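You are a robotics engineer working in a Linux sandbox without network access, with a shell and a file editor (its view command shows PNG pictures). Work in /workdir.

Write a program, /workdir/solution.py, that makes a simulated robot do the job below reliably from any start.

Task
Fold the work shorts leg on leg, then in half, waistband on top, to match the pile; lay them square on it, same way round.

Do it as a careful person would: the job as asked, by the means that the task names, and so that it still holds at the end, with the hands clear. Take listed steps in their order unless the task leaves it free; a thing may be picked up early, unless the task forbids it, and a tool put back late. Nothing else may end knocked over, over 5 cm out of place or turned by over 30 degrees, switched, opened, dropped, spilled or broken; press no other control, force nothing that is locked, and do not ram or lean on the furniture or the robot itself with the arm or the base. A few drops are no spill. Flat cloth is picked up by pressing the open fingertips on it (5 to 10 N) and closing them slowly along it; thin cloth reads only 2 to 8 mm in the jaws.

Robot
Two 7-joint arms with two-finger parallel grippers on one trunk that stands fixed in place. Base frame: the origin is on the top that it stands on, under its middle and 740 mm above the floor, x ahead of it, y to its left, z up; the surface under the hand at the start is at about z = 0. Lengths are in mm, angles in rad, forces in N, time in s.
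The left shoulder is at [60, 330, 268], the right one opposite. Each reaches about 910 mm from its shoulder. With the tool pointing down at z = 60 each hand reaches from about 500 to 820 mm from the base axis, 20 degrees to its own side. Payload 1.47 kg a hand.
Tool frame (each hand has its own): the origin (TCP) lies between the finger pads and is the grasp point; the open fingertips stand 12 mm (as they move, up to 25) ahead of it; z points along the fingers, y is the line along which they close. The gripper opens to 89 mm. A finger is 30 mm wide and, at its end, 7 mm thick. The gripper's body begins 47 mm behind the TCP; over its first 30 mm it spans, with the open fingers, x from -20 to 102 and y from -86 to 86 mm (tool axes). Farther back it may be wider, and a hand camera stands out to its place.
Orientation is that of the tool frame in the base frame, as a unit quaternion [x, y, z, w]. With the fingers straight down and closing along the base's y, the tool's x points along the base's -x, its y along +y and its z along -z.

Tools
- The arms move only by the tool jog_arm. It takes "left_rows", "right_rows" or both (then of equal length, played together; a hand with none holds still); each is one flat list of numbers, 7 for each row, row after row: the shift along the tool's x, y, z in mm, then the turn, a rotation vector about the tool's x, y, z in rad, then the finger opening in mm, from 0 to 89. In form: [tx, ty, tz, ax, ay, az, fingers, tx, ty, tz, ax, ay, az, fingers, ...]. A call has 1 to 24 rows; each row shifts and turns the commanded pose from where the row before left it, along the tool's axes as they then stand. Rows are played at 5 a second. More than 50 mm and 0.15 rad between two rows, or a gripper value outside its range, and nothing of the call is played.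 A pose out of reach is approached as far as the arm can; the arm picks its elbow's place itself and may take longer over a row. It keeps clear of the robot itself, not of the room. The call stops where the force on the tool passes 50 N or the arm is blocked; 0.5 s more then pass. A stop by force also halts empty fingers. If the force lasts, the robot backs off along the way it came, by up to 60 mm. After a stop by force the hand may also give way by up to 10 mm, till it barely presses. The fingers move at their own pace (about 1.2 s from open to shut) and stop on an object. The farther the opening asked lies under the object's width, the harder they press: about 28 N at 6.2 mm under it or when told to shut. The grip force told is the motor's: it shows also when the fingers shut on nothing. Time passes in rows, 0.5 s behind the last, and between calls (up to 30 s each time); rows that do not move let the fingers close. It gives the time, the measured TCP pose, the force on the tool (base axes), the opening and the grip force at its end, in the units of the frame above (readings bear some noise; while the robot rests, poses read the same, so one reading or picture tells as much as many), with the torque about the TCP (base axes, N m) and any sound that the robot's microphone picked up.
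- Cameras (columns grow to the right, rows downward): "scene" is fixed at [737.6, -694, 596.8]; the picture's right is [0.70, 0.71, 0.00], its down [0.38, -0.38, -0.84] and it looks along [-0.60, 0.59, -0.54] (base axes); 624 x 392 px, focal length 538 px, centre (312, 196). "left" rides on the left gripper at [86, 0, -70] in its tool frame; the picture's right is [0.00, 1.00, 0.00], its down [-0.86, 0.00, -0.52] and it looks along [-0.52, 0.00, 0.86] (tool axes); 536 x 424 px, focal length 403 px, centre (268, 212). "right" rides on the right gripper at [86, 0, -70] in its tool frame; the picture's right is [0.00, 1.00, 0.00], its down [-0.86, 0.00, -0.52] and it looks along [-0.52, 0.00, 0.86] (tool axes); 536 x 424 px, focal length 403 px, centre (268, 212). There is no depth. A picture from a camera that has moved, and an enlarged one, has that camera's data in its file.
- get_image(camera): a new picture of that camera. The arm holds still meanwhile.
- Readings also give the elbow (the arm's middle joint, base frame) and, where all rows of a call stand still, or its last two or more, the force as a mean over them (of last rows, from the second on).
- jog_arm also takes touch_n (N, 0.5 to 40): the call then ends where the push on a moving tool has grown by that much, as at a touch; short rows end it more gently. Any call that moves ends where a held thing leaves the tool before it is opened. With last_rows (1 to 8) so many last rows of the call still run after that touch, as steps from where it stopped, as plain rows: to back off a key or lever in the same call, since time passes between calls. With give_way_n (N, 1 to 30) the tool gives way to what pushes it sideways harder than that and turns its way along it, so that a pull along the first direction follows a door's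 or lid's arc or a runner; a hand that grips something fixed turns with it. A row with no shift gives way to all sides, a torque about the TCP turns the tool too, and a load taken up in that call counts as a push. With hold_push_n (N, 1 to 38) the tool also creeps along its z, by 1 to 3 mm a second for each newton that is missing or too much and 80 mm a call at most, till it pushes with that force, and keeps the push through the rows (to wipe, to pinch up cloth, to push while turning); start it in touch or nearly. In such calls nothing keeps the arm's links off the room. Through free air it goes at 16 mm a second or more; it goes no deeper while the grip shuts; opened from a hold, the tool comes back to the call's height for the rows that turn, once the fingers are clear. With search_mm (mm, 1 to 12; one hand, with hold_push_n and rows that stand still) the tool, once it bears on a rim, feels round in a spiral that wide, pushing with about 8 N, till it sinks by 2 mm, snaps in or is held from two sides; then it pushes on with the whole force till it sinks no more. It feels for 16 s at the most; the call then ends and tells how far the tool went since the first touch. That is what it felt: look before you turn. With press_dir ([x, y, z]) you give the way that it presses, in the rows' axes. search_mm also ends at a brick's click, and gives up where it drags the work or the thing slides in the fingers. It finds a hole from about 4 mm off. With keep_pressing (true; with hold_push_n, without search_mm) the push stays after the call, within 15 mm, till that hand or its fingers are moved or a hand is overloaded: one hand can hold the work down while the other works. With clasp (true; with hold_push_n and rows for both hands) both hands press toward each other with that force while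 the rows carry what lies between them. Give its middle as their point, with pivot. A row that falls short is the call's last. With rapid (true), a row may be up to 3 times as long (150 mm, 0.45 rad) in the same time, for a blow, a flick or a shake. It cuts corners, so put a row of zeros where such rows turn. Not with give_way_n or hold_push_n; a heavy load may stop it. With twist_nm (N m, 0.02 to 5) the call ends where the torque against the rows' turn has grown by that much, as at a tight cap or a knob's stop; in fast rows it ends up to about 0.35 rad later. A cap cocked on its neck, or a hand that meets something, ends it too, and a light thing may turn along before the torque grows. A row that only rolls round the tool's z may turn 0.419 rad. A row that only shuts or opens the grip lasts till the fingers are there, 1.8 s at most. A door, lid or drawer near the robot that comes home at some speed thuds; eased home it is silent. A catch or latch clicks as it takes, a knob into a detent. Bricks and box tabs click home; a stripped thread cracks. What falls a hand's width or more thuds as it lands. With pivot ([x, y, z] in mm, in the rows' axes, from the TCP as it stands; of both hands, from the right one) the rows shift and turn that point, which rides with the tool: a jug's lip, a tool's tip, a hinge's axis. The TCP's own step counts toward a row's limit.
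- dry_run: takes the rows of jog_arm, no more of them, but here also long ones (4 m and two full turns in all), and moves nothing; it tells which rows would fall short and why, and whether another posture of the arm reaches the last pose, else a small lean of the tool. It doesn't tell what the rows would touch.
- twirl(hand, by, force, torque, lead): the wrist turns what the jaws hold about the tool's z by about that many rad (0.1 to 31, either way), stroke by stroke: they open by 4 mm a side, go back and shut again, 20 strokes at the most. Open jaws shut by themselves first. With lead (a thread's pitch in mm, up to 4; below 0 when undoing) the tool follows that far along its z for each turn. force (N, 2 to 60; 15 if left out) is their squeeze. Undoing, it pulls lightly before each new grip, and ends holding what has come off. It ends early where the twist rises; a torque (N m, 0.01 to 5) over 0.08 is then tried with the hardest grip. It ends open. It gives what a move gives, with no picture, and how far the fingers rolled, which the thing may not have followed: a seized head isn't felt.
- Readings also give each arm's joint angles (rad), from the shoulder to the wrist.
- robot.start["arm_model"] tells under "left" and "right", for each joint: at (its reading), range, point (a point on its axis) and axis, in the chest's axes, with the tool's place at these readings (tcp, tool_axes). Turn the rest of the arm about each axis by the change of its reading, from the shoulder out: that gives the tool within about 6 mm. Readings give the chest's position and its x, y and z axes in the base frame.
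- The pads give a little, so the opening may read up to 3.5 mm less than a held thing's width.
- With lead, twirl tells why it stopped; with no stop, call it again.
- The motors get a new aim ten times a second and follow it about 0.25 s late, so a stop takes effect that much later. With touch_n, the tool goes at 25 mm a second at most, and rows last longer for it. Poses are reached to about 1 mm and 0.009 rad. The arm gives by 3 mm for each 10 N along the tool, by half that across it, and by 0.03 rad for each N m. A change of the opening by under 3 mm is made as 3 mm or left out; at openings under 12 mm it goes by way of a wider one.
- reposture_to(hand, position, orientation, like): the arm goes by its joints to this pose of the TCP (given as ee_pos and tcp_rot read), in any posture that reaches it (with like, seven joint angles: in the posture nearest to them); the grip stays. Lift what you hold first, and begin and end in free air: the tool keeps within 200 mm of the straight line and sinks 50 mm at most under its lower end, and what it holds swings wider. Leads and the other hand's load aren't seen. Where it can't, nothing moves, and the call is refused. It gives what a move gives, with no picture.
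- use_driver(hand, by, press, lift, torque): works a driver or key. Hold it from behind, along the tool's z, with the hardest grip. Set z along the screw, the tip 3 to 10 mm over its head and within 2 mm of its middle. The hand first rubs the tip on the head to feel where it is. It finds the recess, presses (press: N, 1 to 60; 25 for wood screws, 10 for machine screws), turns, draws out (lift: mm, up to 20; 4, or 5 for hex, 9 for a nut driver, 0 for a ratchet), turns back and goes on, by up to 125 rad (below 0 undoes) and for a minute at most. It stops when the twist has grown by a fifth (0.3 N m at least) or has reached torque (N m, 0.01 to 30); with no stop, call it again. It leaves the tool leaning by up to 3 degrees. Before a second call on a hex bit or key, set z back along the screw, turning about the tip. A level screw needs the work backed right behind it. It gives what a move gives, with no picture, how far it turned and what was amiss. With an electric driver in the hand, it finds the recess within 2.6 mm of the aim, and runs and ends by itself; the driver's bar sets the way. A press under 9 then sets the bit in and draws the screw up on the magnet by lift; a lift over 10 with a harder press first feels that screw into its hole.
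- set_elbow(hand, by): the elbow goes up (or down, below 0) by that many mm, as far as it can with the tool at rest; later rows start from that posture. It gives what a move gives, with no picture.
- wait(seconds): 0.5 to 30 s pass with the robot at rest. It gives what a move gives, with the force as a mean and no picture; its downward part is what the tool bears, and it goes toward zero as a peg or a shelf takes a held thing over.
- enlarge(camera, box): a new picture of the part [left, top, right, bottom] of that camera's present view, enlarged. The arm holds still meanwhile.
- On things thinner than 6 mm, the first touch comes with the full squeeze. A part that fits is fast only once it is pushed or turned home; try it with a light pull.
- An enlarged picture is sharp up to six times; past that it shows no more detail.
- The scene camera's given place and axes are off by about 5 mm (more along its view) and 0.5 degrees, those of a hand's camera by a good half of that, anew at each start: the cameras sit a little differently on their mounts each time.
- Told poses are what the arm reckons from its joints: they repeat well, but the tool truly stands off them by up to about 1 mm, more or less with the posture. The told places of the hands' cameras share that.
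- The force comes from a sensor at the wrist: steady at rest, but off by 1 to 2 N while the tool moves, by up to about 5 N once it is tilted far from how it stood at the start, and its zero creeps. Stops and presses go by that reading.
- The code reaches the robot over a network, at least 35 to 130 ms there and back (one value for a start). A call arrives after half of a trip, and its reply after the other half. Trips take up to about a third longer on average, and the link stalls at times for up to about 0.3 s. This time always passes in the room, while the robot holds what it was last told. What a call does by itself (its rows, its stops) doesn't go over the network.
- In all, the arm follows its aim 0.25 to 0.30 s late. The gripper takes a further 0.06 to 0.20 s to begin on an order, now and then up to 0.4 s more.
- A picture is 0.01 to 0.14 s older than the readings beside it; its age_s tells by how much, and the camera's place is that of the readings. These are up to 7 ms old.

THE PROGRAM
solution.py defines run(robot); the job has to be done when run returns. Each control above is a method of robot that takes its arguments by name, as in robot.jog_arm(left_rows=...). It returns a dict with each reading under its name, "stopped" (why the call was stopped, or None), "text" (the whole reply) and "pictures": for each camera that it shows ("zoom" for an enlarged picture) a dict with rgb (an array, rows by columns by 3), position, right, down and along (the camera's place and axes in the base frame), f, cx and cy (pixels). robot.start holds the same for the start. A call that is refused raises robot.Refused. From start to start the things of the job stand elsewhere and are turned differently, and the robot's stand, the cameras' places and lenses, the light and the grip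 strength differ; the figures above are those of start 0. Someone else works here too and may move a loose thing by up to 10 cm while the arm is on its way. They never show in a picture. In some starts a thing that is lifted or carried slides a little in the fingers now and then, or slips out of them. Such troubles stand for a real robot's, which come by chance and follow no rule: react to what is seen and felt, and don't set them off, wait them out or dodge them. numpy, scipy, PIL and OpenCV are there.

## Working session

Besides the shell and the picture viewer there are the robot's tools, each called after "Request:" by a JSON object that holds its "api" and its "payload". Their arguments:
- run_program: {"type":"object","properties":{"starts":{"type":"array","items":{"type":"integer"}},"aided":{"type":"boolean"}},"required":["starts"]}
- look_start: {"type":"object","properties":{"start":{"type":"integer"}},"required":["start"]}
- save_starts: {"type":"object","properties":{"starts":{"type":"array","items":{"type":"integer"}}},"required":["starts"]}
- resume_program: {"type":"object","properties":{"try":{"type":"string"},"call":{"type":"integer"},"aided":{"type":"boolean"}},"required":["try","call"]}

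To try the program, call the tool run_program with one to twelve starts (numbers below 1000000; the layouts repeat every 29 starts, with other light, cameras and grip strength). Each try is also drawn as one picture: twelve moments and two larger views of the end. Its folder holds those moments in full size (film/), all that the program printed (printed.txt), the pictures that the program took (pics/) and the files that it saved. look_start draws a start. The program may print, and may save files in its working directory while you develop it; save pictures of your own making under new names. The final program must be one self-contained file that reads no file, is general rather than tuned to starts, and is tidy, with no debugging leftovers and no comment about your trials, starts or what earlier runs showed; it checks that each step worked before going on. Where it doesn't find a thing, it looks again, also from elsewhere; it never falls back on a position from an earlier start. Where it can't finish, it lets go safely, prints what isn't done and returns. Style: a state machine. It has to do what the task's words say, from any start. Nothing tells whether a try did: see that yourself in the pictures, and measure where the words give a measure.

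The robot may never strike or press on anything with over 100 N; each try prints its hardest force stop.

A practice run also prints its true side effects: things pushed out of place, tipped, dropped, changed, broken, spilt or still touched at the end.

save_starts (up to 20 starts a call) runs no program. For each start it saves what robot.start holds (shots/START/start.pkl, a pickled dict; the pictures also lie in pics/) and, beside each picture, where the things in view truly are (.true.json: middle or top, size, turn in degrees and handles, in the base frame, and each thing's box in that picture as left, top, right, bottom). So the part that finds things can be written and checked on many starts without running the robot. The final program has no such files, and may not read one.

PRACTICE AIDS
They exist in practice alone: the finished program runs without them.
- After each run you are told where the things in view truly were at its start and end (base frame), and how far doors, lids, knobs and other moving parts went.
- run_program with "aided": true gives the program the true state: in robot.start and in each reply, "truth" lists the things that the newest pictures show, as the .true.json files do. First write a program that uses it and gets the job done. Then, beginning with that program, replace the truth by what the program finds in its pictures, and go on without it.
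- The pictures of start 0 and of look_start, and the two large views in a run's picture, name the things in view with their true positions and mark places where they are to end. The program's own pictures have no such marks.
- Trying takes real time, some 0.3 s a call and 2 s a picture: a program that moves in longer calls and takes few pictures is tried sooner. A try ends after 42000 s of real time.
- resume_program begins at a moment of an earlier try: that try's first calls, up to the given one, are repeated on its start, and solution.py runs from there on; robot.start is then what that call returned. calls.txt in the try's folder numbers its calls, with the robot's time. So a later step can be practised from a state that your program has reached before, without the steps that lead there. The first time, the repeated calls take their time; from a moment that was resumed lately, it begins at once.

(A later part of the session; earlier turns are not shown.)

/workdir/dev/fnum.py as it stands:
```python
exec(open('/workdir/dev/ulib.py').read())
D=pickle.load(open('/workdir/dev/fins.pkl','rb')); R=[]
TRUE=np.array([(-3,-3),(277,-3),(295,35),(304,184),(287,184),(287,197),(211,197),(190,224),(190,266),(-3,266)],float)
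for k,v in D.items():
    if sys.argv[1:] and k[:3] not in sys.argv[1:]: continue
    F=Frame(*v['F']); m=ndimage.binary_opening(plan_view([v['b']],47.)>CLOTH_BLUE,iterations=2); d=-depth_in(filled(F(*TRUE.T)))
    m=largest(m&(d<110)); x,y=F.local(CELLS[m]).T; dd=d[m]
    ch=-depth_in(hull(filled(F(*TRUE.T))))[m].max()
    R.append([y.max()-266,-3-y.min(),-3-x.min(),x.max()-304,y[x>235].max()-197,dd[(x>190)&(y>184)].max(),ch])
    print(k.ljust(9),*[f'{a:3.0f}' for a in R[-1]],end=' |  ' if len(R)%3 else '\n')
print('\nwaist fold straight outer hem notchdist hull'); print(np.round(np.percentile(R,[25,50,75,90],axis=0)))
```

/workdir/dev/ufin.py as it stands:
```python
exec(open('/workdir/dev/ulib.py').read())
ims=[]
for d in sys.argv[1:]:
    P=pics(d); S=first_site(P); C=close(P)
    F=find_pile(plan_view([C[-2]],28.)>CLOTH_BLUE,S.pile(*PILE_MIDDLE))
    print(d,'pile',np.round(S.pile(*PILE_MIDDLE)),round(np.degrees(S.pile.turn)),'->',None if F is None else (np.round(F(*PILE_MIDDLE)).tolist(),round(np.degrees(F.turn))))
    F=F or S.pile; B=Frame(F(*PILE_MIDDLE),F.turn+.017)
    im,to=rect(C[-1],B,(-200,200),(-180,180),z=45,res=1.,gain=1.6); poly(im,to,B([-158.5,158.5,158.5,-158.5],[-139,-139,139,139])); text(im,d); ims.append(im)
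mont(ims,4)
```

```bash
cd /workdir && sed -n 820,1319p solution.py
```

```text
    def picture(self, hand):
        picture = dict(self.robot.get_image(camera=hand)["pictures"][hand])
        picture.update({key: np.array(picture[key], float) for key in ("position", "right", "down", "along")})
        picture["tint"] = self.tints[hand] = cloth_tint(picture) or self.tints[hand]
        return picture

    def rise(self):
        low = [hand for hand in HANDS if self.at[hand][2] < 170.0]
        if low:
            self.go({hand: [carrying(hand, raised(self.at[hand], 200.0), self.at[hand][3])] for hand in low})

    def look(self, points, height=HIGH_VIEW):
        """A picture from above that shows these points."""
        points = np.atleast_2d(points)
        shifts = np.stack(np.meshgrid(*[np.arange(-120.0, 121.0, 40.0)] * 2), -1).reshape(-1, 2)
        views = [(hand, looking(hand, points.mean(0) + shift, height), shift) for hand in HANDS for shift in shifts
                 if abs(bearing(hand, points.mean(0) + shift)) < 1.5]
        hand, p, _ = max(views, key=lambda v: min(view_margin(v[1], points), 0.07) - 1e-4 * norm(v[2])
                         - 2.0 * behind_robot(v[1], points)
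                         - 0.3 * (norm(v[1][4:]) - CAMERA_TILT) - 2e-5 * radius(v[0], v[1]))
        self.rise()
        self.jaws = {side: OPEN for side in HANDS}
        self.travel({hand: p, other(hand): parked(other(hand))})
        return self.picture(hand)

    def touch(self, hands):
        drop = min(self.at[hand][2] for hand in hands) - 5.0
        self.go({hand: [moved(self.at[hand], (0.0, 0.0, -drop))] for hand in hands}, step=5.0, touch_n=3.0)

    def sweep(self, openings):
        """Presses the fingertips on the cloth and closes them along it, to these openings."""
        self.touch(openings)
        for _ in range(3):
            jaws = {hand: [self.jaws[hand]] * 4 + [*np.linspace(self.jaws[hand], max(end, 14.0), 8)[1:], end, end]
                    for hand, end in openings.items()}
            if self.play({hand: [self.at[hand]] * len(jaws[hand]) for hand in openings}, jaws=jaws, hold_push_n=7.0):
                break
            self.jaws.update({hand: np.clip(self.reply[hand + "_width"], 14.0, OPEN) for hand in openings})
        self.jaws.update(openings)

    def hover(self, places, z):
        self.must({hand: [carrying(hand, raised(p, z + self.site.floor(p)), self.at[hand][3])]
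                   for hand, p in places.items()})

    def gather(self, hand, waist, first):
        """Draws the legs together, as near their hems as the jaws span the slit, till it is seen to be shut there.
        Gives the grip at the hems and the gap that is left."""
        slit = first
        for stroke in range(STROKES + 1):
            self.hover({hand: waist(first[-1, 0], first[-1, 2] - 75.0) + 30.0 * unit(self.at[hand][3])}, 190.0)
            slit = follow_slit(self.picture(hand), waist, first, slit)
            spanned = slit[slit[:, 1] < OPEN - 26.0]
            if slit[-1, 1] < 16.0 or stroke == STROKES or not len(spanned):
                return waist(slit[-1, 0], slit[-1, 2]), slit[-1, 1]
            out, width, down = spanned[-1]
            self.hover({hand: waist(out, down)}, 50.0)
            self.sweep({hand: OPEN - max(width - 4.0, 10.0)})
            self.hover({hand: waist(out, down)}, 50.0)
            self.set_jaws([hand], OPEN)
            slit[:, 1] = lack(width, slit[:, 1])

    def pinch(self, grips, heads, opening, slits=(), least=EMPTY, heap=0.0):
        """Pinches up the cloth, and once more where the jaws don't read that least thickness.
        A hand whose grip lies on the slit between the legs draws that shut first."""
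        grips, slits = dict(grips), dict(slits)
        self.rise()
        self.jaws.update({hand: OPEN if hand in slits else opening for hand in grips})
        self.travel({hand: carrying(hand, raised(grips[hand], 150.0 + heap + self.site.floor(grips[hand])), heads[hand])
                     if hand in grips else parked(hand) for hand in HANDS})
        for hand, slit in slits.items():
            grips[hand], gap = self.gather(hand, *slit)
            self.jaws[hand] = min(opening + gap, OPEN)
        self.hover(grips, 52.0 + heap)
        self.sweep(dict.fromkeys(grips, 0.0))
        missed = {hand: p for hand, p in grips.items() if self.reply[hand + "_width"] < least}
        if missed:
            self.hover(missed, 50.0)
            self.set_jaws(missed, min(opening + 18.0, OPEN))
            self.sweep(dict.fromkeys(missed, 0.0))
        self.confirm_hold(grips)

    def pair(self, middle, turn, span, z, wish=(0.0, 0.0)):
        """Both hands' poses round middle; they turn along with the cloth between them."""
        return {hand: carrying(hand, raised(middle + SIDE[hand] * unit(turn) * span / 2, z),
                               self.at[hand][3] + turn - course(self.at), wish) for hand in HANDS}

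    def follow(self, pairs, step=40.0):
        self.must({hand: [p[hand] for p in pairs] for hand in HANDS}, step)

    def middle(self):
        return (self.at["left"][:2] + self.at["right"][:2]) / 2

    def lift(self, z, drift):
        """Raises both hands to z, moving them by drift on the way."""
        self.follow([self.pair(self.middle() + share ** 2 * drift, course(self.at), norm(self.span()),
                               self.at["left"][2] + share * (z - self.at["left"][2]))
                     for share in (0.25, 0.5, 0.75, 1.0)], 30.0)

    def carry(self, middle, turn, span, z):
        start = np.array([*self.middle(), course(self.at), norm(self.span()), self.at["left"][2]])
        stations = np.linspace(start, [*middle, turn, span, z], 7)[1:]
        for s in stations[:-1]:
            s[:2] = self.site.passing_place(s[:2], unit(s[2]) * s[3] / 2)
        self.follow([self.pair(s[:2], *s[2:]) for s in stations])

    def tighten(self, widest, pull):
        """Draws the hands apart till the cloth pulls with that force, or they are that far apart."""
        def part(by):
            shift = self.span() / norm(self.span()) * by / 2
            return {hand: [moved(self.at[hand], SIDE[hand] * shift)] for hand in HANDS}

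        self.wait(0.5)
        slack = min(self.tension(), 3.0)
        self.go(part(lack(norm(self.span()), widest)), step=5.0, touch_n=3.0)
        for _ in range(4):
            missing = pull - self.tension() + slack
            by = min(np.clip(1.5 * missing, -12.0, 12.0), widest - norm(self.span()))
            if abs(by) < 3.0:
                break
            self.go(part(by), step=5.0)

    def lay(self, lane, ends, hang, run, lead=90.0, floor=0.0, lean=0.0, least=0.0):
        """Lowers the cloth, which hangs that deep, while drawing it run mm along the lane; lets go at its origin.
        Over the first lead mm only its end trails, so that it can't tuck under.
        The jaws have to read that least thickness till the end."""
        at = {hand: lane(0.0, ends[hand]) for hand in HANDS}
        middle, turn, span = (at["left"] + at["right"]) / 2, course(at), norm(self.span())
        low = max(floor, *(self.site.floor(p) for p in at.values())) + 34.0
        back, z = -unit(lane.turn), floor + hang

        def station(behind, height):
            wish = back * lean * np.clip(1.0 - behind / 200.0, 0.0, 1.0)
            return self.pair(middle + back * behind, turn, span, height, wish)

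        self.carry(middle + back * run, turn, span, z + 55.0)
        self.wait(0.6)
        self.confirm_layers(least)
        slope = np.linspace((run - lead, z - 0.55 * lead), (40.0, max(z - run + 0.45 * lead + 25.0, low + 35.0)), 5)
        self.follow([station(run, z)] + [station(*s) for s in slope] + [station(30.0, low + 25.0)], 25.0)
        self.follow([station(12.0, low + 3.0), station(0.0, low)], 10.0)
        self.confirm_layers(least)
        self.let_go()

    def let_go(self):
        hands = sorted(self.holding)
        self.set_jaws(hands, 44.0)
        back = {hand: (0.0, 0.0, 15.0) - 25.0 * axes_of(self.at[hand])[:, 2] for hand in hands}
        self.go({hand: [moved(self.at[hand], back[hand])] for hand in hands}, 15.0)
        self.rise()

    def put_down(self):
        """Lowers what a single hand holds on the table, lets go and parks both hands."""
        if len(self.holding) == 1:
            hand, = self.holding
            spot = self.site.hanging_spot()
            self.travel({hand: carrying(hand, raised(spot, max(self.at[hand][2], 200.0)), bearing(hand, spot))})
            self.must({hand: [carrying(hand, raised(spot, 120.0), bearing(hand, spot))]}, 25.0)
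        if self.holding:
            self.let_go()
        self.rise()
        self.travel({hand: parked(hand) for hand in HANDS})

    def take(self, grips, lane, ends, run, opening, slits=(), least=EMPTY):
        """Pinches the cloth with both hands, turned so that they can go on along that lane."""
        stations = [grips] + [{hand: lane(along, ends[hand]) for hand in HANDS} for along in (-run, 0.0)]
        self.pinch(grips, {hand: self.site.head_for(hand, stations) for hand in HANDS}, opening, slits, least)

    def find_low_corner(self, holder, swing):
        """Lets the shorts hang from the holder, and looks at their end from the side with the other hand."""
        taker, spot = other(holder), self.site.hanging_spot()
        head = bearing(holder, spot)
        self.jaws[taker] = OPEN
        if self.at[holder][2] < 400.0:
            self.must({holder: [carrying(holder, raised(self.at[holder], 420.0), self.at[holder][3])]})
        self.travel({holder: carrying(holder, raised(spot - 30.0 * unit(head), TOP), head),
                     taker: facing(taker, raised(spot, 250.0), 420.0, swing)})
        self.wait(1.5)
        pictures = [self.picture(taker)]
        end = hanging_end(pictures[0])
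        aim = pictures[0]["position"] + 420.0 * end[0] if end else raised(spot, 420.0)
        for side in (1.0, -1.0, 0.0, 1.0, -1.0, 0.0, 1.0):
            point = raised(aim + side * 35.0 * pictures[0]["right"], np.clip(aim[2], 170.0, 420.0) + side * 20.0)
            self.must({taker: [facing(taker, point, 400.0, swing)]})
            pictures = pictures[-2:] + [self.picture(taker)]
            corners = [lowest_corner(main, [p for p in pictures if p is not main]) for main in pictures[:0:-1]]
            corners = [c for c in corners if c is not None and norm(c[:2] - spot) < 230.0]
            if len(corners) == 2 and (norm(corners[0] - corners[1]) < 30.0):
                return np.mean(corners, 0)
        if not corners:
            raise Setback("no low corner is seen")
        return corners[0]

    def grab(self, hand, point):
        """Takes a hanging corner: the open jaws pass under its tip and rise round it."""
        at = facing(hand, point, 0.0)
        forward = raised(at[4:] / norm(at[4:]), 0.0)
        at[:3] = point + 32.0 * forward
        self.jaws[hand] = OPEN
        self.must({hand: [moved(at, (0.0, 0.0, -45.0) - 130.0 * forward)]})
        self.must({hand: [moved(at, (0.0, 0.0, -38.0) - 15.0 * forward), at]}, 25.0)
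        self.set_jaws([hand], 0.0)
        self.confirm_hold([hand])

    def beside(self, span, heights):
        """Poses side by side over the table."""
        spot = self.site.hanging_spot()
        return {hand: carrying(hand, raised(spot + (20.0, SIDE[hand] * span / 2), heights[hand]), SIDE[hand] * QUARTER)
                for hand in HANDS}

    def change_over(self):
        """Raises the lower hand past the upper one, so that cloth which is draped over its corner falls off."""
        lower = min(HANDS, key=lambda hand: self.at[hand][2])
        rise = np.clip(norm(self.span()) - 400.0, 0.0, 170.0)
        goals = self.beside(250.0, {lower: 600.0 + rise, other(lower): 600.0})
        halfway = {hand: (self.at[hand] + goals[hand]) / 2 for hand in HANDS}
        for hand, p in halfway.items():
            halfway[hand] = carrying(hand, p[:3] + (0.0, SIDE[hand] * (40.0 + 0.3 * rise), 0.0), p[3], p[4:])
        self.follow([halfway, goals])


# ---------------------------------------------------------------- the job

class Job:
    """The state machine: each state is a method that returns the next one."""

    VISITS = 24                  # of any one state, for each fold
    FOLDS, LATEST_FOLD = 4, 1800.0         # how often the shorts are folded anew, and till when (s)

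    def __init__(self, robot):
        self.robot, self.hands = robot, Hands(robot)
        self.site = self.lane = self.pictures = self.shorts = self.hidden = self.unknown = self.waist = None
        self.grabs, self.spreads, self.lifted = 0, 0, False
        self.visits, self.setbacks, self.flaws = Counter(), Counter(), []

    def run(self):
        state = self.survey
        while state:
            self.visits[state] += 1
            if self.visits[state] > self.VISITS:
                return self.give_up(state.__name__)
            try:
                state = state()
            except (Setback, self.robot.Refused) as trouble:
                print("%s: %s" % (state.__name__, trouble))
                self.setbacks[state.__name__] += 1
                if state != self.hang:
                    self.grabs = 0
                state = self.recover

    def cloth_in(self, blue):
        """Notes which cells show the shorts, and which ones can't tell."""
        covered = (blue > WOOD_BLUE) & (blue < CLOTH_BLUE) & (self.site.table > 10.0)
        self.hidden = np.isnan(blue) | ndimage.binary_opening(covered, iterations=6)
        self.unknown = self.hidden | (self.site.off_pile < 6.0)
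        cloth = (blue > CLOTH_BLUE) & ~self.unknown & (self.site.table > -40.0) & (norm(CELLS) > 70.0)
        labels, _ = ndimage.label(ndimage.binary_opening(cloth, iterations=2))
        cores = np.unique(labels[depth_in(cloth) > 24.0])
        self.shorts = np.isin(labels, cores[cores > 0])

    def view(self, points, height=HIGH_VIEW):
        """Looks at the shorts round these points, from further places till their edges there are seen."""
        wanted = np.any([norm(CELLS - point) < 70.0 for point in points], 0)
        blue, self.hidden = np.full(CELLS.shape[:2], np.nan), np.ones(CELLS.shape[:2], bool)
        self.pictures = []
        for _ in range(3):
            self.pictures.append(self.hands.look(points, height))
            seen = plan_view(self.pictures[-1:], 6.0)
            blue = np.where(self.hidden & ~np.isnan(seen), seen, blue)
            self.cloth_in(blue)
            hidden = largest(ndimage.binary_dilation(self.shorts, iterations=2) & self.hidden & wanted)
            if hidden.sum() < 20:
                break
            points = CELLS[hidden][::10]
        if not self.shorts.any():
            raise Setback("the shorts are not where they were laid")

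    def follow_pile(self, blue):
        """Notes where the pile is now, unless the shorts hide it."""
        site = self.site
        site.set_pile(find_pile((blue > CLOTH_BLUE) & (site.table > -40.0), site.pile(*PILE_MIDDLE)) or site.pile)

    def survey(self):
        """Finds the table, the pile and the shorts; after a miss it looks from other places."""
        hands = self.hands
        hands.rise()
        hands.jaws = {hand: OPEN for hand in HANDS}
        ahead, aside = ((390.0, 390.0), (480.0, 300.0), (320.0, 480.0))[self.setbacks["survey"] % 3]
        hands.travel({hand: looking(hand, np.array([ahead, SIDE[hand] * aside]), HIGH_VIEW) for hand in HANDS})
        pictures = [hands.picture(hand) for hand in HANDS] + [hands.look(np.array([(90.0, 0.0), (560.0, 0.0)]))]
        blue = plan_view(pictures, 25.0)
        if self.site is None:
            wood = np.fmin.reduce([plan_view([p], 0.0) for p in pictures]) < WOOD_BLUE
            table = hull(largest(ndimage.binary_opening(wood | (blue > CLOTH_BLUE), iterations=4)))
            pile = find_pile((blue > CLOTH_BLUE) & table)
            if pile is None:
                raise Setback("the pile is not found")
            self.site = hands.site = Site(table, pile)
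        else:
            self.follow_pile(blue)
        self.cloth_in(blue)
        if not self.shorts.any() and not self.lifted:
            raise Setback("the shorts are not found")
        return self.pick

    def pick(self):
        """Pinches a part of the shorts that juts out."""
        if self.shorts.any():
            spots, middle = CELLS[abs(depth_in(self.shorts) - 22.0) < 2.0], CELLS[self.shorts].mean(0)
        else:
            # Shorts that don't show beside the pile lie on it: its hem corner and its middle are tried in turn.
            spots = self.site.pile(*(([250.0], [170.0]), ([140.0], [130.0]))[self.setbacks["pick"] % 2])
            middle = self.site.pile.origin
        costs = {hand: 4.0 * self.site.pinch_cost(hand, spots) - norm(spots - middle)
                 + 0.5 * lack(520.0, radius(hand, spots)) for hand in HANDS}
        hand = min(HANDS, key=lambda h: costs[h].min())
        spot = spots[np.argmin(costs[hand])]
        out = bearing(hand, spot)
        head = out + wrap(angle_of(spot - middle) + QUARTER - out, np.pi)
        self.hands.pinch({hand: spot}, {hand: head}, CORNER_PINCH, heap=45.0)
        self.grabs, self.spreads, self.lifted = 0, 0, True
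        return self.hang

    def hang(self):
        """Takes the lowest corner of the hanging shorts; in the end each hand has one."""
        hands = self.hands
        holder, = hands.holding
        corner = hands.find_low_corner(holder, (0.0, -0.3, 0.2)[self.setbacks["hang"] % 3])
        length = norm(hands.at[holder][:3] - corner)
        hands.grab(other(holder), corner)
        hands.change_over()
        self.grabs += 1
        if self.grabs > 1 and length > 560.0 or self.grabs > 3 and length > 450.0:
            hands.follow([hands.beside(min(0.75 * length, 500.0), dict.fromkeys(HANDS, 550.0))])
            hands.tighten(min(0.85 * length, 540.0), 3.0)
            return self.lay_by_hems
        hands.set_jaws([holder], 70.0)
        return self.hang

    def lay_by_hems(self):
        """Draws the shorts down by their outer hem corners, so that the waist comes to lie flat."""
        span = norm(self.hands.span())
        self.lane = self.site.hem_lane(span)
        self.hands.lay(self.lane, {hand: SIDE[hand] * span / 2 for hand in HANDS}, LENGTH - 28.0, HEM_RUN, lead=180.0)
        self.spreads += 1
        self.view(self.lane([-290, -290, -290, -170, -170, 0], [-200, 0, 200, -250, 250, 0]))
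        self.waist, off = find_waist(self.shorts, self.unknown, self.lane.turn + np.pi)
        band = band_shows(self.pictures, self.waist, (-150.0, -100.0, 0.0, 100.0, 150.0), 10.0)
        excess = waist_width(self.shorts, self.unknown, self.waist) - 2 * WAIST
        if band.sum() > 1 and off < 2.1 * WAIST_OFF and -35.0 < excess < (22.0 if off < 0.7 * WAIST_OFF else 9.0):
            return self.lay_by_waist
        square = abs(wrap(self.waist.turn + QUARTER - self.lane.turn)) < 0.4
        trails = square and self.lane.local(self.waist.origin)[0] < -150.0
        return self.take_hems if trails and (band.sum() > 1 or off < 3 * WAIST_OFF) else self.pick

    def lay_by_waist(self):
        """Lifts the shorts by the waist's corners and draws them down, so that the legs come to lie flat."""
        hands, site = self.hands, self.site
        grips = self.share_out(*waist_grips(self.shorts, self.waist))
        self.lane = site.waist_lane()
        hands.take(grips, self.lane, {hand: -SIDE[hand] * WAIST for hand in HANDS}, WAIST_RUN, CORNER_PINCH)
        hands.lift(480.0, 0.7 * (CELLS[self.shorts].mean(0) - hands.middle()))
        hands.tighten(2 * WAIST + 40.0, 9.0)
        span = norm(hands.span())
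        hands.lay(self.lane, {hand: -SIDE[hand] * span / 2 for hand in HANDS}, LENGTH - INSET, WAIST_RUN)
        self.view(self.lane([25, 25, 25, -250, -460, -460], [-190, 0, 190, 0, -90, 90]))
        self.waist, off = find_waist(self.shorts, self.unknown, self.lane.turn)
        # Each further pinch leaves a crease in the waist's corners.
        creases = min(5.0 * len(site.failed), WAIST_OFF)
        if off < WAIST_OFF + creases and open_slit(self.shorts, self.unknown, self.waist) is not None:
            return self.fold_legs
        site.failed.append(self.lane)
        return self.take_hems

    def share_out(self, a, b):
        """Which hand takes which of the two grips."""
        left, right = min((a, b), (b, a), key=lambda pair: self.site.pair_cost(*pair))
        if self.site.pair_cost(left, right) > 130.0:
            raise Setback("the corners are out of reach")
        return {"left": left, "right": right}

    def take_hems(self):
        """Takes the outer hem corners again, if the shorts didn't come to lie as they should."""
        hands, waist = self.hands, self.waist
        if self.spreads > 2:
            return self.pick
        reach = np.clip(waist.local(CELLS[self.shorts])[:, 1].max(), 200.0, LENGTH)
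        self.view(waist([-HEM, HEM, -HEM, HEM], [reach, reach, reach - 120.0, reach - 120.0]))
        shorts = self.shorts & (self.site.table > 0.0)
        a, b = (corner_grip(shorts, unit(waist.turn + QUARTER + side * 0.9)) for side in (1, -1))
        if norm(a - b) < 420.0:
            return self.pick
        hands.take(self.share_out(a, b), self.site.hem_lane(540.0), {hand: SIDE[hand] * 270.0 for hand in HANDS},
                   HEM_RUN, CORNER_PINCH)
        hands.lift(400.0, 0.5 * (CELLS[self.shorts].mean(0) - hands.middle()))
        hands.carry(self.site.hanging_spot() + (30.0, 0.0), QUARTER, min(norm(a - b) - 15.0, 480.0), 530.0)
        hands.tighten(540.0, 4.0)
        return self.lay_by_hems

    def fold_legs(self):
        """Lifts the shorts by their centre seam, so that leg hangs on leg, and draws them down."""
        slit, plans = open_slit(self.shorts, self.unknown, self.waist), []
        waist, hems = self.waist(0.0, SEAM_INSET), self.waist(slit[-1, 0], slit[-1, 2])
        for hand in HANDS:
            grips = {hand: waist, other(hand): hems}
            lane, cost = self.site.legs_lane(hand)
            plans.append((cost + 1.5 * self.site.pair_cost(grips["left"], grips["right"]), hand, grips, lane))
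        _, hand, grips, self.lane = min(plans, key=lambda plan: plan[0])
        span = norm(waist - hems)
        ends = {hand: SEAM_INSET - LENGTH / 2, other(hand): SEAM_INSET - LENGTH / 2 + span}
        self.hands.take(grips, self.lane, ends, HEM + 15.0, DEEP_PINCH, {other(hand): (self.waist, slit)}, BOTH_PANELS)
        self.hands.lift(HEM + 70.0, np.zeros(2))
        self.hands.tighten(span + 15.0, 3.0)
        self.hands.lay(self.lane, ends, HEM, HEM + 15.0, lean=0.4)
        return self.halve

    def halve(self):
        """Lifts the folded legs by their middle, so that they hang in half, and draws them down on the pile."""
        site, hands = self.site, self.hands
        self.follow_pile(plan_view([hands.look(site.pile(*PIECE.T), CLOSE_VIEW)], PILE_TOP - 4.0))
        self.view(self.lane(IN_JAWS - PATTERN[:, 0], PATTERN[:, 1] - LENGTH / 2), CLOSE_VIEW + 60.0)
        guess = Frame(self.lane(IN_JAWS, -LENGTH / 2), self.lane.turn + np.pi)
        legs, off, hems = find_legs(self.shorts, self.unknown | (site.table < 0.0), guess)
        if off > LEGS_OFF:
            site.failed.append(self.lane)
            raise Setback("the legs don't lie on each other")
        # A slightly slanted fold brings the hems out as far as they are on the pile.
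        slant = np.clip((PIECE_WIDTH - hems) / (2 * (LENGTH - FOLD)), PIECE_SLANT, 0.07)
        grips = {hand: legs(out, -FOLD - slant * (out - HEM / 2)) for hand, out in FOLD_GRIPS.items()}
        turn = slant - PIECE_SLANT
        lane = Frame(site.pile(8.0, 19.0 + turn * HEM / 2), site.pile.turn - QUARTER - turn)
        hands.take(grips, lane, FOLD_GRIPS, FOLD, DEEP_PINCH, least=BOTH_LEGS)
        hands.lift(FOLD + 70.0, np.zeros(2))
        hands.lay(lane, FOLD_GRIPS, FOLD - 10.0, FOLD - 5.0, floor=PILE_TOP, lean=0.4, least=BOTH_LEGS)
        return self.check

    def flaw(self):
        """What is wrong with the shorts on the pile, if anything."""
        pile = self.site.pile
        pictures = [self.hands.look(pile(*PIECE.T), CLOSE_VIEW)]
        cloth = ndimage.binary_opening(plan_view(pictures, PILE_TOP + 15.0) > CLOTH_BLUE, iterations=2)
        cloth = largest(cloth & (self.site.off_pile < 60.0))
        cells, beyond = pile.local(CELLS[cloth]), -depth_in(filled(pile(*PIECE.T)))[cloth]
        over = np.array([(side * (cells - PILE_MIDDLE)).max(0, initial=0.0) for side in (1, -1)]) - PILE_SIZE / 2
        if over.max() > STICKING_OUT or over.sum(0).max() > OFF_EDGE:
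            return "the shorts stick out over the pile"
        if beyond[cells[:, 1] > PIECE_HEMS].max(initial=0.0) > OFF_EDGE:
            return "the hems or the waistband are off those of the pile"
        band, places = Frame(pile(*PIECE[-1]), pile.turn + np.pi), np.linspace(-30.0, -160.0, 5)
        if band_shows(pictures, band, places, PILE_TOP + 18.0).sum() < 3:
            pictures.append(self.hands.look(band(places, 20.0), CLOSE_VIEW - 130.0))
        if band_shows(pictures, band, places, PILE_TOP + 18.0).sum() < 2:
            return "the waistband doesn't show on top"
        return None

    def check(self):
        """Takes the shorts off the pile again unless they lie square on it, with their waistband where the pile's is."""
        self.flaws.append(self.flaw())
        if not self.flaws[-1] or len(self.flaws) >= self.FOLDS or self.hands.reply["clock"] > self.LATEST_FOLD:
            return self.finish
        print("check: " + self.flaws[-1])
        self.visits.clear()
        self.shorts[:] = False
        return self.pick

    def finish(self):
        with suppress(Setback, self.robot.Refused):
            self.hands.put_down()
        print("Not done: %s." % self.flaws[-1] if self.flaws[-1] else "Done: the shorts lie folded on the pile.")

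    def recover(self):
        """Goes on from what one of the hands still holds."""
        hands = self.hands
        hands.wait(0.5)
        if len(hands.holding) == 2:
            hands.rise()
            with suppress(Setback):
                hands.carry(self.site.hanging_spot(), QUARTER, min(norm(hands.span()), 250.0), 600.0)
        holder = max(hands.holding, default=None)
        free = [hand for hand in HANDS if hand != holder]
        hands.set_jaws(free, OPEN)
        hands.rise()
        hands.travel({hand: parked(hand) for hand in free})
        if holder:
            spot = self.site.hanging_spot()
            hands.unwind(holder, carrying(holder, raised(spot, 700.0), bearing(holder, spot)))
        if self.setbacks["hang"] % 4 == 3:
            hands.put_down()
            self.setbacks["hang"] += 1
        return self.hang if hands.holding else self.survey

    def give_up(self, step):
        with suppress(Setback, self.robot.Refused):
            self.hands.put_down()
        self.hands.set_jaws(HANDS, OPEN)
        print("Not done: the shorts are not folded on the pile; the step '%s' kept failing." % step)


def run(robot):
    Job(robot).run()
```

Request:
{"api": "run_program", "payload": {"starts": [3017,3021,3027,3031,3032,3035]}}

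```text
start 3017: the program ran to its end; ended at 543 s after 211 calls; force stops 0; side effects: none; picture: runs/054_start3017/film.png
truly, at the start (base frame, mm): blue work shorts middle [353.0, -201.0, 27.0], its own corners (two of the hem, then the upper outer ends) [[324.0, -150.0, 2.0], [288.0, -269.0, 1.0], [304.0, -214.0, 13.0], [269.0, -170.0, 1.0]], the middle of its top edge [282.0, -324.0, 34.0], 24% lying open; folded work shorts middle [372.0, 300.0, 24.0], turned 95.0 degrees; folded work shorts middle [391.0, 301.0, 8.0], turned 92.0 degrees
truly, at the end (base frame, mm): blue work shorts middle [398.0, 282.0, 44.0], its own corners (two of the hem, then the upper outer ends) [[331.0, 449.0, 39.0], [308.0, 409.0, 42.0], [251.0, 320.0, 51.0], [265.0, 333.0, 46.0]], the middle of its top edge [255.0, 142.0, 48.0], 30% lying open
lay_by_waist: the cloth left the right hand
Done: the shorts lie folded on the pile.

start 3021: the program ran to its end; ended at 289 s after 121 calls; force stops 0; side effects: none; picture: runs/054_start3021/film.png
truly, at the start (base frame, mm): blue work shorts middle [378.0, -238.0, 27.0], its own corners (two of the hem, then the upper outer ends) [[330.0, -206.0, 2.0], [352.0, -328.0, 1.0], [341.0, -272.0, 13.0], [290.0, -248.0, 1.0]], the middle of its top edge [372.0, -380.0, 34.0], 24% lying open; folded work shorts middle [299.0, 233.0, 24.0], turned 102.0 degrees; folded work shorts middle [316.0, 230.0, 8.0], turned 100.0 degrees
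truly, at the end (base frame, mm): blue work shorts middle [312.0, 216.0, 44.0], its own corners (two of the hem, then the upper outer ends) [[263.0, 346.0, 34.0], [203.0, 358.0, 39.0], [163.0, 232.0, 45.0], [176.0, 251.0, 55.0]], the middle of its top edge [188.0, 66.0, 51.0], 30% lying open
Done: the shorts lie folded on the pile.

start 3027: the program ran to its end; ended at 554 s after 229 calls; force stops 0; side effects: none; picture: runs/054_start3027/film.png
truly, at the start (base frame, mm): blue work shorts middle [318.0, -52.0, 27.0], its own corners (two of the hem, then the upper outer ends) [[274.0, -16.0, 2.0], [283.0, -140.0, 1.0], [278.0, -83.0, 13.0], [230.0, -54.0, 1.0]], the middle of its top edge [297.0, -193.0, 34.0], 24% lying open; folded work shorts middle [321.0, 357.0, 24.0], turned 73.0 degrees; folded work shorts middle [331.0, 342.0, 8.0], turned 70.0 degrees
truly, at the end (base frame, mm): blue work shorts middle [330.0, 342.0, 42.0], its own corners (two of the hem, then the upper outer ends) [[322.0, 490.0, 37.0], [307.0, 525.0, 51.0], [207.0, 438.0, 42.0], [239.0, 450.0, 47.0]], the middle of its top edge [152.0, 282.0, 55.0], 30% lying open; folded work shorts middle [321.0, 357.0, 24.0], turned 73.0 degrees; folded work shorts middle [331.0, 342.0, 8.0], turned 70.0 degrees
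lay_by_waist: the cloth left the right hand
Done: the shorts lie folded on the pile.

start 3031: the program ran to its end; ended at 360 s after 131 calls; force stops 0; side effects: none; picture: runs/054_start3031/film.png
truly, at the start (base frame, mm): blue work shorts middle [354.0, -135.0, 27.0], its own corners (two of the hem, then the upper outer ends) [[330.0, -83.0, 1.0], [284.0, -198.0, 1.0], [305.0, -145.0, 13.0], [274.0, -98.0, 1.0]], the middle of its top edge [274.0, -253.0, 33.0], 24% lying open
truly, at the end (base frame, mm): blue work shorts middle [389.0, 303.0, 44.0], its own corners (two of the hem, then the upper outer ends) [[330.0, 470.0, 32.0], [289.0, 436.0, 41.0], [239.0, 336.0, 41.0], [242.0, 332.0, 54.0]], the middle of its top edge [260.0, 145.0, 41.0], 30% lying open
Done: the shorts lie folded on the pile.

start 3032: the program ran to its end; ended at 661 s after 256 calls; force stops 0; side effects: none; picture: runs/054_start3032/film.png
truly, at the start (base frame, mm): blue work shorts middle [367.0, -228.0, 27.0], its own corners (two of the hem, then the upper outer ends) [[312.0, -209.0, 2.0], [364.0, -322.0, 1.0], [339.0, -270.0, 13.0], [284.0, -260.0, 1.0]], the middle of its top edge [397.0, -367.0, 34.0], 24% lying open; folded work shorts middle [363.0, 285.0, 24.0], turned 79.0 degrees; folded work shorts middle [378.0, 274.0, 8.0], turned 76.0 degrees
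truly, at the end (base frame, mm): blue work shorts middle [384.0, 268.0, 45.0], its own corners (two of the hem, then the upper outer ends) [[336.0, 423.0, 50.0], [371.0, 425.0, 34.0], [270.0, 358.0, 72.0], [261.0, 336.0, 46.0]], the middle of its top edge [204.0, 183.0, 48.0], 30% lying open
check: the hems or the waistband are off those of the pile
Done: the shorts lie folded on the pile.

start 3035: the program ran to its end; ended at 527 s after 234 calls; force stops 0; side effects: none; picture: runs/054_start3035/film.png
truly, at the start (base frame, mm): blue work shorts middle [295.0, -105.0, 27.0], its own corners (two of the hem, then the upper outer ends) [[247.0, -73.0, 1.0], [268.0, -195.0, 1.0], [258.0, -139.0, 13.0], [207.0, -115.0, 1.0]], the middle of its top edge [287.0, -247.0, 34.0], 24% lying open
truly, at the end (base frame, mm): blue work shorts middle [363.0, 398.0, 45.0], its own corners (two of the hem, then the upper outer ends) [[311.0, 553.0, 36.0], [263.0, 538.0, 57.0], [211.0, 413.0, 48.0], [225.0, 422.0, 57.0]], the middle of its top edge [245.0, 244.0, 54.0], 29% lying open; folded work shorts middle [343.0, 409.0, 24.0], turned 100.0 degrees; folded work shorts middle [360.0, 408.0, 8.0], turned 98.0 degrees
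Done: the shorts lie folded on the pile.
```

```bash
cd /workdir; python3 dev/fins.py 054 >/dev/null; python3 dev/fnum.py 054; python3 dev/ufin.py $(cd runs; ls -d 054_*)
```

```text
054_3017   -2  10  -5   1  -1   1 -135 |  054_3021    6   3  -2  -5  19  17 -138 |  054_3027    6  -0  -9   5   3  24 -135
054_3031   -5   8  -8   5  -0   3 -137 |  054_3032a  10   5  -3   2   4  34 -138 |  054_3032b  -1  11  -3   2  -3  15 -138
054_3035   -1   5  -5   2  -1   3 -138 |  
waist fold straight outer hem notchdist hull
[[  -2.    4.   -7.    2.   -1.    3. -138.]
 [  -1.    5.   -5.    2.   -0.   15. -138.]
 [   6.    9.   -3.    4.    3.   20. -136.]
 [   8.   10.   -3.    5.   10.   28. -135.]]
054_start3017 pile [369. 296.] 93 -> ([375.0, 301.0], 94)
054_start3021 pile [299. 227.] 100 -> ([296.0, 231.0], 101)
054_start3027 pile [318. 348.] 71 -> ([321.0, 356.0], 72)
054_start3031 pile [358. 308.] 98 -> ([368.0, 317.0], 99)
054_start3032 pile [362. 277.] 77 -> ([364.0, 283.0], 78)
054_start3035 pile [343. 407.] 99 -> ([340.0, 409.0], 99)
```

View /workdir/dev/a.png

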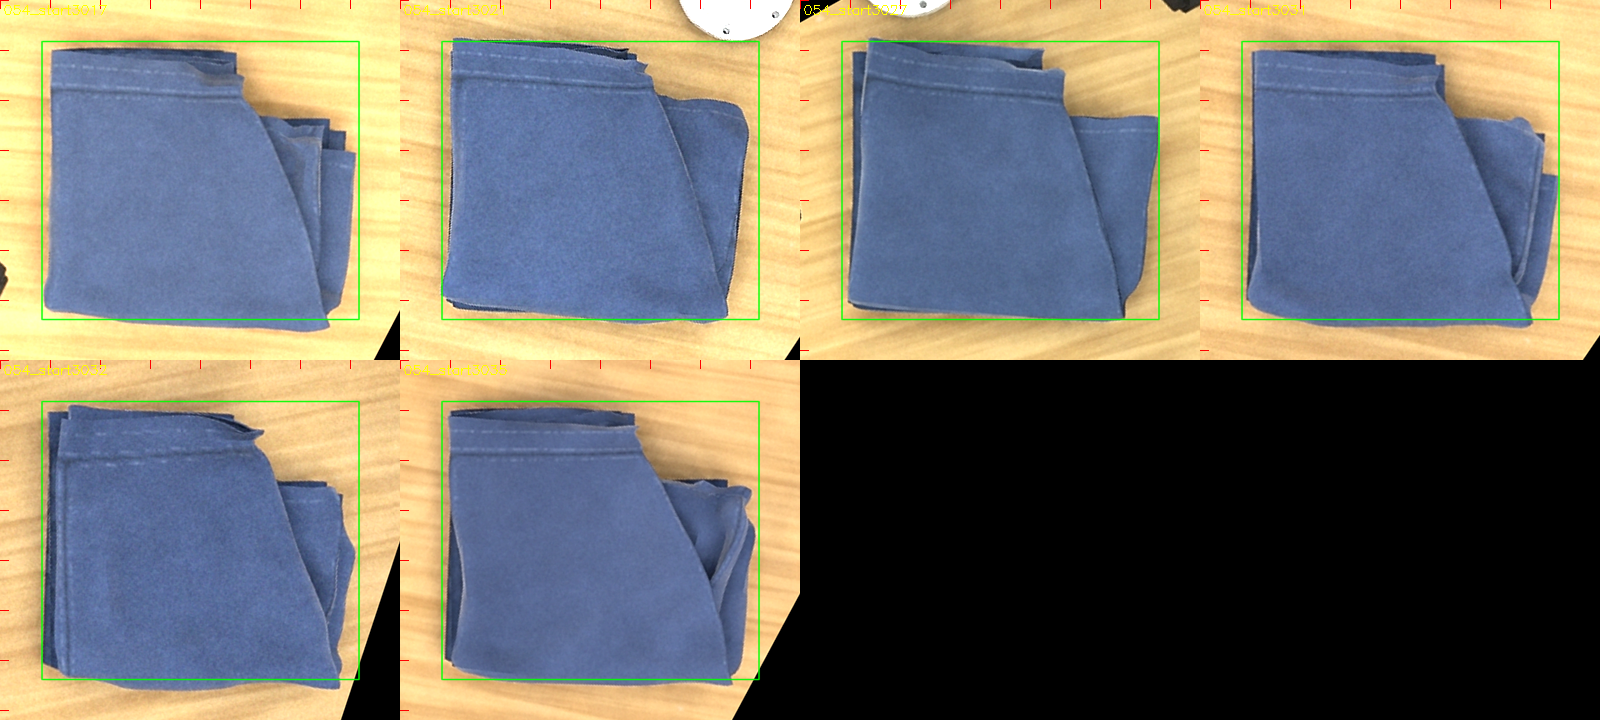

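Request:
{"api": "run_program", "payload": {"starts": [3016,3018,3020,3022,3023,3024,3026,3029,3036,3038,3040,3041]}}

```text
start 3016: the program ran to its end; ended at 299 s after 121 calls; force stops 0; side effects: none; picture: runs/055_start3016/film.png
truly, at the start (base frame, mm): blue work shorts middle [318.0, -344.0, 27.0], its own corners (two of the hem, then the upper outer ends) [[272.0, -307.0, 2.0], [283.0, -432.0, 1.0], [278.0, -374.0, 13.0], [229.0, -346.0, 1.0]], the middle of its top edge [298.0, -485.0, 34.0], 24% lying open; folded work shorts middle [227.0, 42.0, 24.0], turned 89.0 degrees; folded work shorts middle [247.0, 43.0, 8.0], turned 87.0 degrees
truly, at the end (base frame, mm): blue work shorts middle [239.0, 25.0, 45.0], its own corners (two of the hem, then the upper outer ends) [[231.0, 182.0, 34.0], [193.0, 189.0, 36.0], [93.0, 65.0, 46.0], [109.0, 92.0, 51.0]], the middle of its top edge [83.0, -83.0, 55.0], 31% lying open
Done: the shorts lie folded on the pile.

start 3018: the program ran to its end; ended at 289 s after 120 calls; force stops 0; side effects: none; picture: runs/055_start3018/film.png
truly, at the start (base frame, mm): blue work shorts middle [241.0, -52.0, 27.0], its own corners (two of the hem, then the upper outer ends) [[227.0, 4.0, 2.0], [160.0, -101.0, 1.0], [191.0, -52.0, 13.0], [169.0, 0.0, 1.0]], the middle of its top edge [139.0, -152.0, 33.0], 24% lying open; folded work shorts middle [500.0, 425.0, 24.0], turned 46.0 degrees; folded work shorts middle [515.0, 414.0, 8.0], turned 44.0 degrees
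truly, at the end (base frame, mm): blue work shorts middle [496.0, 401.0, 44.0], its own corners (two of the hem, then the upper outer ends) [[565.0, 545.0, 34.0], [524.0, 565.0, 45.0], [437.0, 542.0, 49.0], [442.0, 535.0, 63.0]], the middle of its top edge [303.0, 425.0, 56.0], 29% lying open; folded work shorts middle [500.0, 425.0, 24.0], turned 46.0 degrees
Done: the shorts lie folded on the pile.

start 3020: the program ran to its end; ended at 521 s after 212 calls; force stops 0; side effects: none; picture: runs/055_start3020/film.png
truly, at the start (base frame, mm): blue work shorts middle [203.0, -34.0, 27.0], its own corners (two of the hem, then the upper outer ends) [[196.0, 23.0, 2.0], [117.0, -72.0, 1.0], [153.0, -28.0, 13.0], [138.0, 26.0, 1.0]], the middle of its top edge [90.0, -121.0, 33.0], 24% lying open; folded work shorts middle [493.0, 469.0, 24.0], turned 35.0 degrees; folded work shorts middle [496.0, 450.0, 8.0], turned 32.0 degrees
truly, at the end (base frame, mm): blue work shorts middle [482.0, 445.0, 44.0], its own corners (two of the hem, then the upper outer ends) [[590.0, 573.0, 44.0], [551.0, 579.0, 53.0], [454.0, 587.0, 39.0], [446.0, 582.0, 68.0]], the middle of its top edge [302.0, 511.0, 55.0], 30% lying open; folded work shorts middle [493.0, 469.0, 24.0], turned 35.0 degrees; folded work shorts middle [496.0, 450.0, 8.0], turned 32.0 degrees
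Done: the shorts lie folded on the pile.

start 3022: the program ran to its end; ended at 979 s after 421 calls; force stops 0; side effects: none; picture: runs/055_start3022/film.png
truly, at the start (base frame, mm): blue work shorts middle [227.0, -5.0, 27.0], its own corners (two of the hem, then the upper outer ends) [[230.0, 53.0, 2.0], [135.0, -27.0, 1.0], [179.0, 11.0, 13.0], [174.0, 67.0, 1.0]], the middle of its top edge [99.0, -69.0, 34.0], 24% lying open; folded work shorts middle [490.0, 383.0, 24.0], turned 30.0 degrees; folded work shorts middle [488.0, 365.0, 8.0], turned 27.0 degrees
truly, at the end (base frame, mm): blue work shorts middle [483.0, 368.0, 45.0], its own corners (two of the hem, then the upper outer ends) [[610.0, 464.0, 33.0], [590.0, 506.0, 37.0], [459.0, 515.0, 46.0], [472.0, 510.0, 54.0]], the middle of its top edge [302.0, 441.0, 51.0], 30% lying open
check: the hems or the waistband are off those of the pile
halve: the legs don't lie on each other
Done: the shorts lie folded on the pile.

start 3023: the program ran to its end; ended at 652 s after 272 calls; force stops 0; side effects: none; picture: runs/055_start3023/film.png
truly, at the start (base frame, mm): blue work shorts middle [261.0, 10.0, 27.0], its own corners (two of the hem, then the upper outer ends) [[258.0, 68.0, 1.0], [172.0, -22.0, 1.0], [211.0, 20.0, 13.0], [200.0, 76.0, 1.0]], the middle of its top edge [142.0, -68.0, 33.0], 24% lying open; folded work shorts middle [504.0, 399.0, 24.0], turned 32.0 degrees; folded work shorts middle [504.0, 381.0, 8.0], turned 29.0 degrees
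truly, at the end (base frame, mm): blue work shorts middle [499.0, 373.0, 45.0], its own corners (two of the hem, then the upper outer ends) [[626.0, 487.0, 41.0], [546.0, 522.0, 44.0], [500.0, 509.0, 48.0], [455.0, 519.0, 45.0]], the middle of its top edge [317.0, 445.0, 36.0], 29% lying open
hang: the cloth left the right hand
hang: a hand did not get to its place
Done: the shorts lie folded on the pile.

start 3024: the program ran to its end; ended at 280 s after 120 calls; force stops 0; side effects: none; picture: runs/055_start3024/film.png
truly, at the start (base frame, mm): blue work shorts middle [309.0, -142.0, 27.0], its own corners (two of the hem, then the upper outer ends) [[283.0, -90.0, 1.0], [243.0, -208.0, 1.0], [261.0, -153.0, 13.0], [227.0, -109.0, 1.0]], the middle of its top edge [235.0, -263.0, 33.0], 24% lying open; folded work shorts middle [299.0, 250.0, 24.0], turned 82.0 degrees; folded work shorts middle [316.0, 241.0, 8.0], turned 80.0 degrees
truly, at the end (base frame, mm): blue work shorts middle [312.0, 231.0, 44.0], its own corners (two of the hem, then the upper outer ends) [[315.0, 409.0, 30.0], [280.0, 393.0, 40.0], [169.0, 309.0, 55.0], [182.0, 294.0, 62.0]], the middle of its top edge [134.0, 123.0, 49.0], 30% lying open
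Done: the shorts lie folded on the pile.

start 3026: the program ran to its end; ended at 640 s after 277 calls; force stops 0; side effects: none; picture: runs/055_start3026/film.png
truly, at the start (base frame, mm): blue work shorts middle [211.0, -36.0, 27.0], its own corners (two of the hem, then the upper outer ends) [[184.0, 15.0, 2.0], [144.0, -103.0, 1.0], [162.0, -48.0, 13.0], [128.0, -3.0, 1.0]], the middle of its top edge [137.0, -158.0, 34.0], 24% lying open; folded work shorts middle [503.0, 408.0, 24.0], turned 55.0 degrees; folded work shorts middle [514.0, 395.0, 8.0], turned 52.0 degrees
truly, at the end (base frame, mm): blue work shorts middle [509.0, 392.0, 45.0], its own corners (two of the hem, then the upper outer ends) [[555.0, 564.0, 38.0], [612.0, 509.0, 33.0], [414.0, 524.0, 56.0], [419.0, 525.0, 46.0]], the middle of its top edge [305.0, 390.0, 38.0], 30% lying open; folded work shorts middle [503.0, 408.0, 24.0], turned 55.0 degrees
hang: the cloth left the right hand
hang: the cloth left the right hand
hang: no low corner is seen
Done: the shorts lie folded on the pile.

start 3029: the program ran to its end; ended at 1472 s after 590 calls; force stops 0; side effects: none; picture: runs/055_start3029/film.png
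truly, at the start (base frame, mm): blue work shorts middle [388.0, -71.0, 27.0], its own corners (two of the hem, then the upper outer ends) [[352.0, -26.0, 2.0], [336.0, -149.0, 1.0], [343.0, -92.0, 13.0], [301.0, -54.0, 1.0]], the middle of its top edge [339.0, -205.0, 34.0], 24% lying open; folded work shorts middle [365.0, 448.0, 24.0], turned 105.0 degrees; folded work shorts middle [384.0, 445.0, 8.0], turned 102.0 degrees
truly, at the end (base frame, mm): blue work shorts middle [396.0, 437.0, 45.0], its own corners (two of the hem, then the upper outer ends) [[329.0, 593.0, 43.0], [293.0, 578.0, 40.0], [235.0, 436.0, 33.0], [249.0, 442.0, 63.0]], the middle of its top edge [278.0, 275.0, 57.0], 29% lying open; folded work shorts middle [365.0, 448.0, 24.0], turned 105.0 degrees; folded work shorts middle [384.0, 445.0, 8.0], turned 102.0 degrees
lay_by_waist: the cloth left the right hand
check: the shorts stick out over the pile
hang: the cloth left the right hand
check: the shorts stick out over the pile
Done: the shorts lie folded on the pile.

start 3036: the program ran to its end; ended at 334 s after 124 calls; force stops 0; side effects: none; picture: runs/055_start3036/film.png
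truly, at the start (base frame, mm): blue work shorts middle [350.0, -166.0, 27.0], its own corners (two of the hem, then the upper outer ends) [[321.0, -115.0, 2.0], [285.0, -234.0, 1.0], [301.0, -179.0, 13.0], [266.0, -134.0, 1.0]], the middle of its top edge [278.0, -289.0, 33.0], 24% lying open; folded work shorts middle [286.0, 250.0, 24.0], turned 89.0 degrees; folded work shorts middle [306.0, 250.0, 8.0], turned 86.0 degrees
truly, at the end (base frame, mm): blue work shorts middle [300.0, 236.0, 44.0], its own corners (two of the hem, then the upper outer ends) [[276.0, 391.0, 34.0], [243.0, 385.0, 44.0], [183.0, 295.0, 44.0], [159.0, 297.0, 53.0]], the middle of its top edge [138.0, 118.0, 51.0], 30% lying open
Done: the shorts lie folded on the pile.

start 3038: the program ran to its end; ended at 299 s after 116 calls; force stops 0; side effects: none; picture: runs/055_start3038/film.png
truly, at the start (base frame, mm): blue work shorts middle [147.0, -56.0, 27.0], its own corners (two of the hem, then the upper outer ends) [[142.0, 2.0, 2.0], [60.0, -92.0, 1.0], [97.0, -48.0, 13.0], [84.0, 7.0, 1.0]], the middle of its top edge [32.0, -140.0, 33.0], 24% lying open; folded work shorts middle [552.0, 353.0, 24.0], turned 48.0 degrees; folded work shorts middle [566.0, 341.0, 8.0], turned 45.0 degrees
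truly, at the end (base frame, mm): blue work shorts middle [549.0, 334.0, 45.0], its own corners (two of the hem, then the upper outer ends) [[643.0, 468.0, 33.0], [603.0, 486.0, 43.0], [479.0, 484.0, 39.0], [488.0, 460.0, 71.0]], the middle of its top edge [351.0, 349.0, 49.0], 29% lying open
Done: the shorts lie folded on the pile.

start 3040: the program ran to its end; ended at 931 s after 383 calls; force stops 0; side effects: none; picture: runs/055_start3040/film.png
truly, at the start (base frame, mm): blue work shorts middle [161.0, -66.0, 27.0], its own corners (two of the hem, then the upper outer ends) [[166.0, -9.0, 2.0], [68.0, -85.0, 1.0], [113.0, -49.0, 13.0], [110.0, 7.0, 1.0]], the middle of its top edge [32.0, -127.0, 33.0], 24% lying open; folded work shorts middle [519.0, 350.0, 24.0], turned 43.0 degrees; folded work shorts middle [532.0, 335.0, 8.0], turned 41.0 degrees
truly, at the end (base frame, mm): blue work shorts middle [512.0, 329.0, 45.0], its own corners (two of the hem, then the upper outer ends) [[582.0, 482.0, 34.0], [618.0, 426.0, 33.0], [466.0, 467.0, 65.0], [474.0, 465.0, 47.0]], the middle of its top edge [324.0, 361.0, 38.0], 29% lying open
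check: the shorts stick out over the pile
Done: the shorts lie folded on the pile.

start 3041: the program ran to its end; ended at 317 s after 123 calls; force stops 0; side effects: none; picture: runs/055_start3041/film.png
truly, at the start (base frame, mm): blue work shorts middle [295.0, -355.0, 27.0], its own corners (two of the hem, then the upper outer ends) [[260.0, -309.0, 1.0], [240.0, -431.0, 1.0], [249.0, -375.0, 13.0], [208.0, -335.0, 1.0]], the middle of its top edge [241.0, -487.0, 33.0], 24% lying open; folded work shorts middle [244.0, 78.0, 24.0], turned 93.0 degrees; folded work shorts middle [263.0, 80.0, 8.0], turned 90.0 degrees
truly, at the end (base frame, mm): blue work shorts middle [262.0, 65.0, 44.0], its own corners (two of the hem, then the upper outer ends) [[177.0, 222.0, 41.0], [234.0, 199.0, 33.0], [125.0, 137.0, 43.0], [137.0, 102.0, 51.0]], the middle of its top edge [112.0, -54.0, 51.0], 30% lying open
Done: the shorts lie folded on the pile.
```

```bash
cd /workdir; python3 dev/fins.py 055 >/dev/null; python3 dev/fnum.py 055; python3 dev/ufin.py $(cd runs; ls -d 055_*)
```

```text
055_3016    8   9  -2   3  -5  17 -137 |  055_3018    7   2  -5  -8  19  19 -133 |  055_3020    8   9  -4  -5   6   7 -135
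055_3022a   5   7  -5   7  27  27 -134 |  055_3022b   6   2  -4   6   2  16 -133 |  055_3023    0   5  -3  -2  24  21 -134
055_3024   11   1  -5   7  -5   6 -137 |  055_3026   14   9  -7   6  -2  15 -134 |  055_3029a  -4  21   1   6  -2   1 -137
055_3029b  -4  19  -5   2  -2  -1 -137 |  055_3029c  -4  17  -5  -1  -2   2 -137 |  055_3036    7   6  -6   1  18  17 -137
055_3038    9   3  -4   3   1  13 -133 |  055_3040a  21  -0  24  -6  -2  -3 -134 |  055_3040b   3   2   2  -5  10  10 -134
055_3041    0  12  -7  -2  -1  25 -137 |  
waist fold straight outer hem notchdist hull
[[   0.    2.   -5.   -3.   -2.    5. -137.]
 [   6.    7.   -4.    1.   -0.   14. -135.]
 [   8.   10.   -3.    6.   12.   17. -134.]
 [  13.   18.    1.    7.   21.   23. -133.]]
055_start3016 pile [228.  42.] 88 -> ([226.0, 41.0], 88)
055_start3018 pile [498. 425.] 45 -> ([498.0, 425.0], 45)
055_start3020 pile [489. 469.] 33 -> ([489.0, 467.0], 33)
055_start3022 pile [490. 386.] 29 -> ([491.0, 385.0], 29)
055_start3023 pile [501. 399.] 30 -> ([502.0, 398.0], 30)
055_start3024 pile [300. 247.] 81 -> ([298.0, 256.0], 81)
055_start3026 pile [505. 409.] 54 -> ([505.0, 410.0], 54)
055_start3029 pile [366. 444.] 102 -> ([367.0, 446.0], 103)
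055_start3036 pile [287. 246.] 87 -> ([287.0, 253.0], 87)
055_start3038 pile [550. 354.] 46 -> ([550.0, 354.0], 47)
055_start3040 pile [511. 351.] 41 -> ([512.0, 352.0], 42)
055_start3041 pile [247.  78.] 92 -> ([246.0, 80.0], 92)
```

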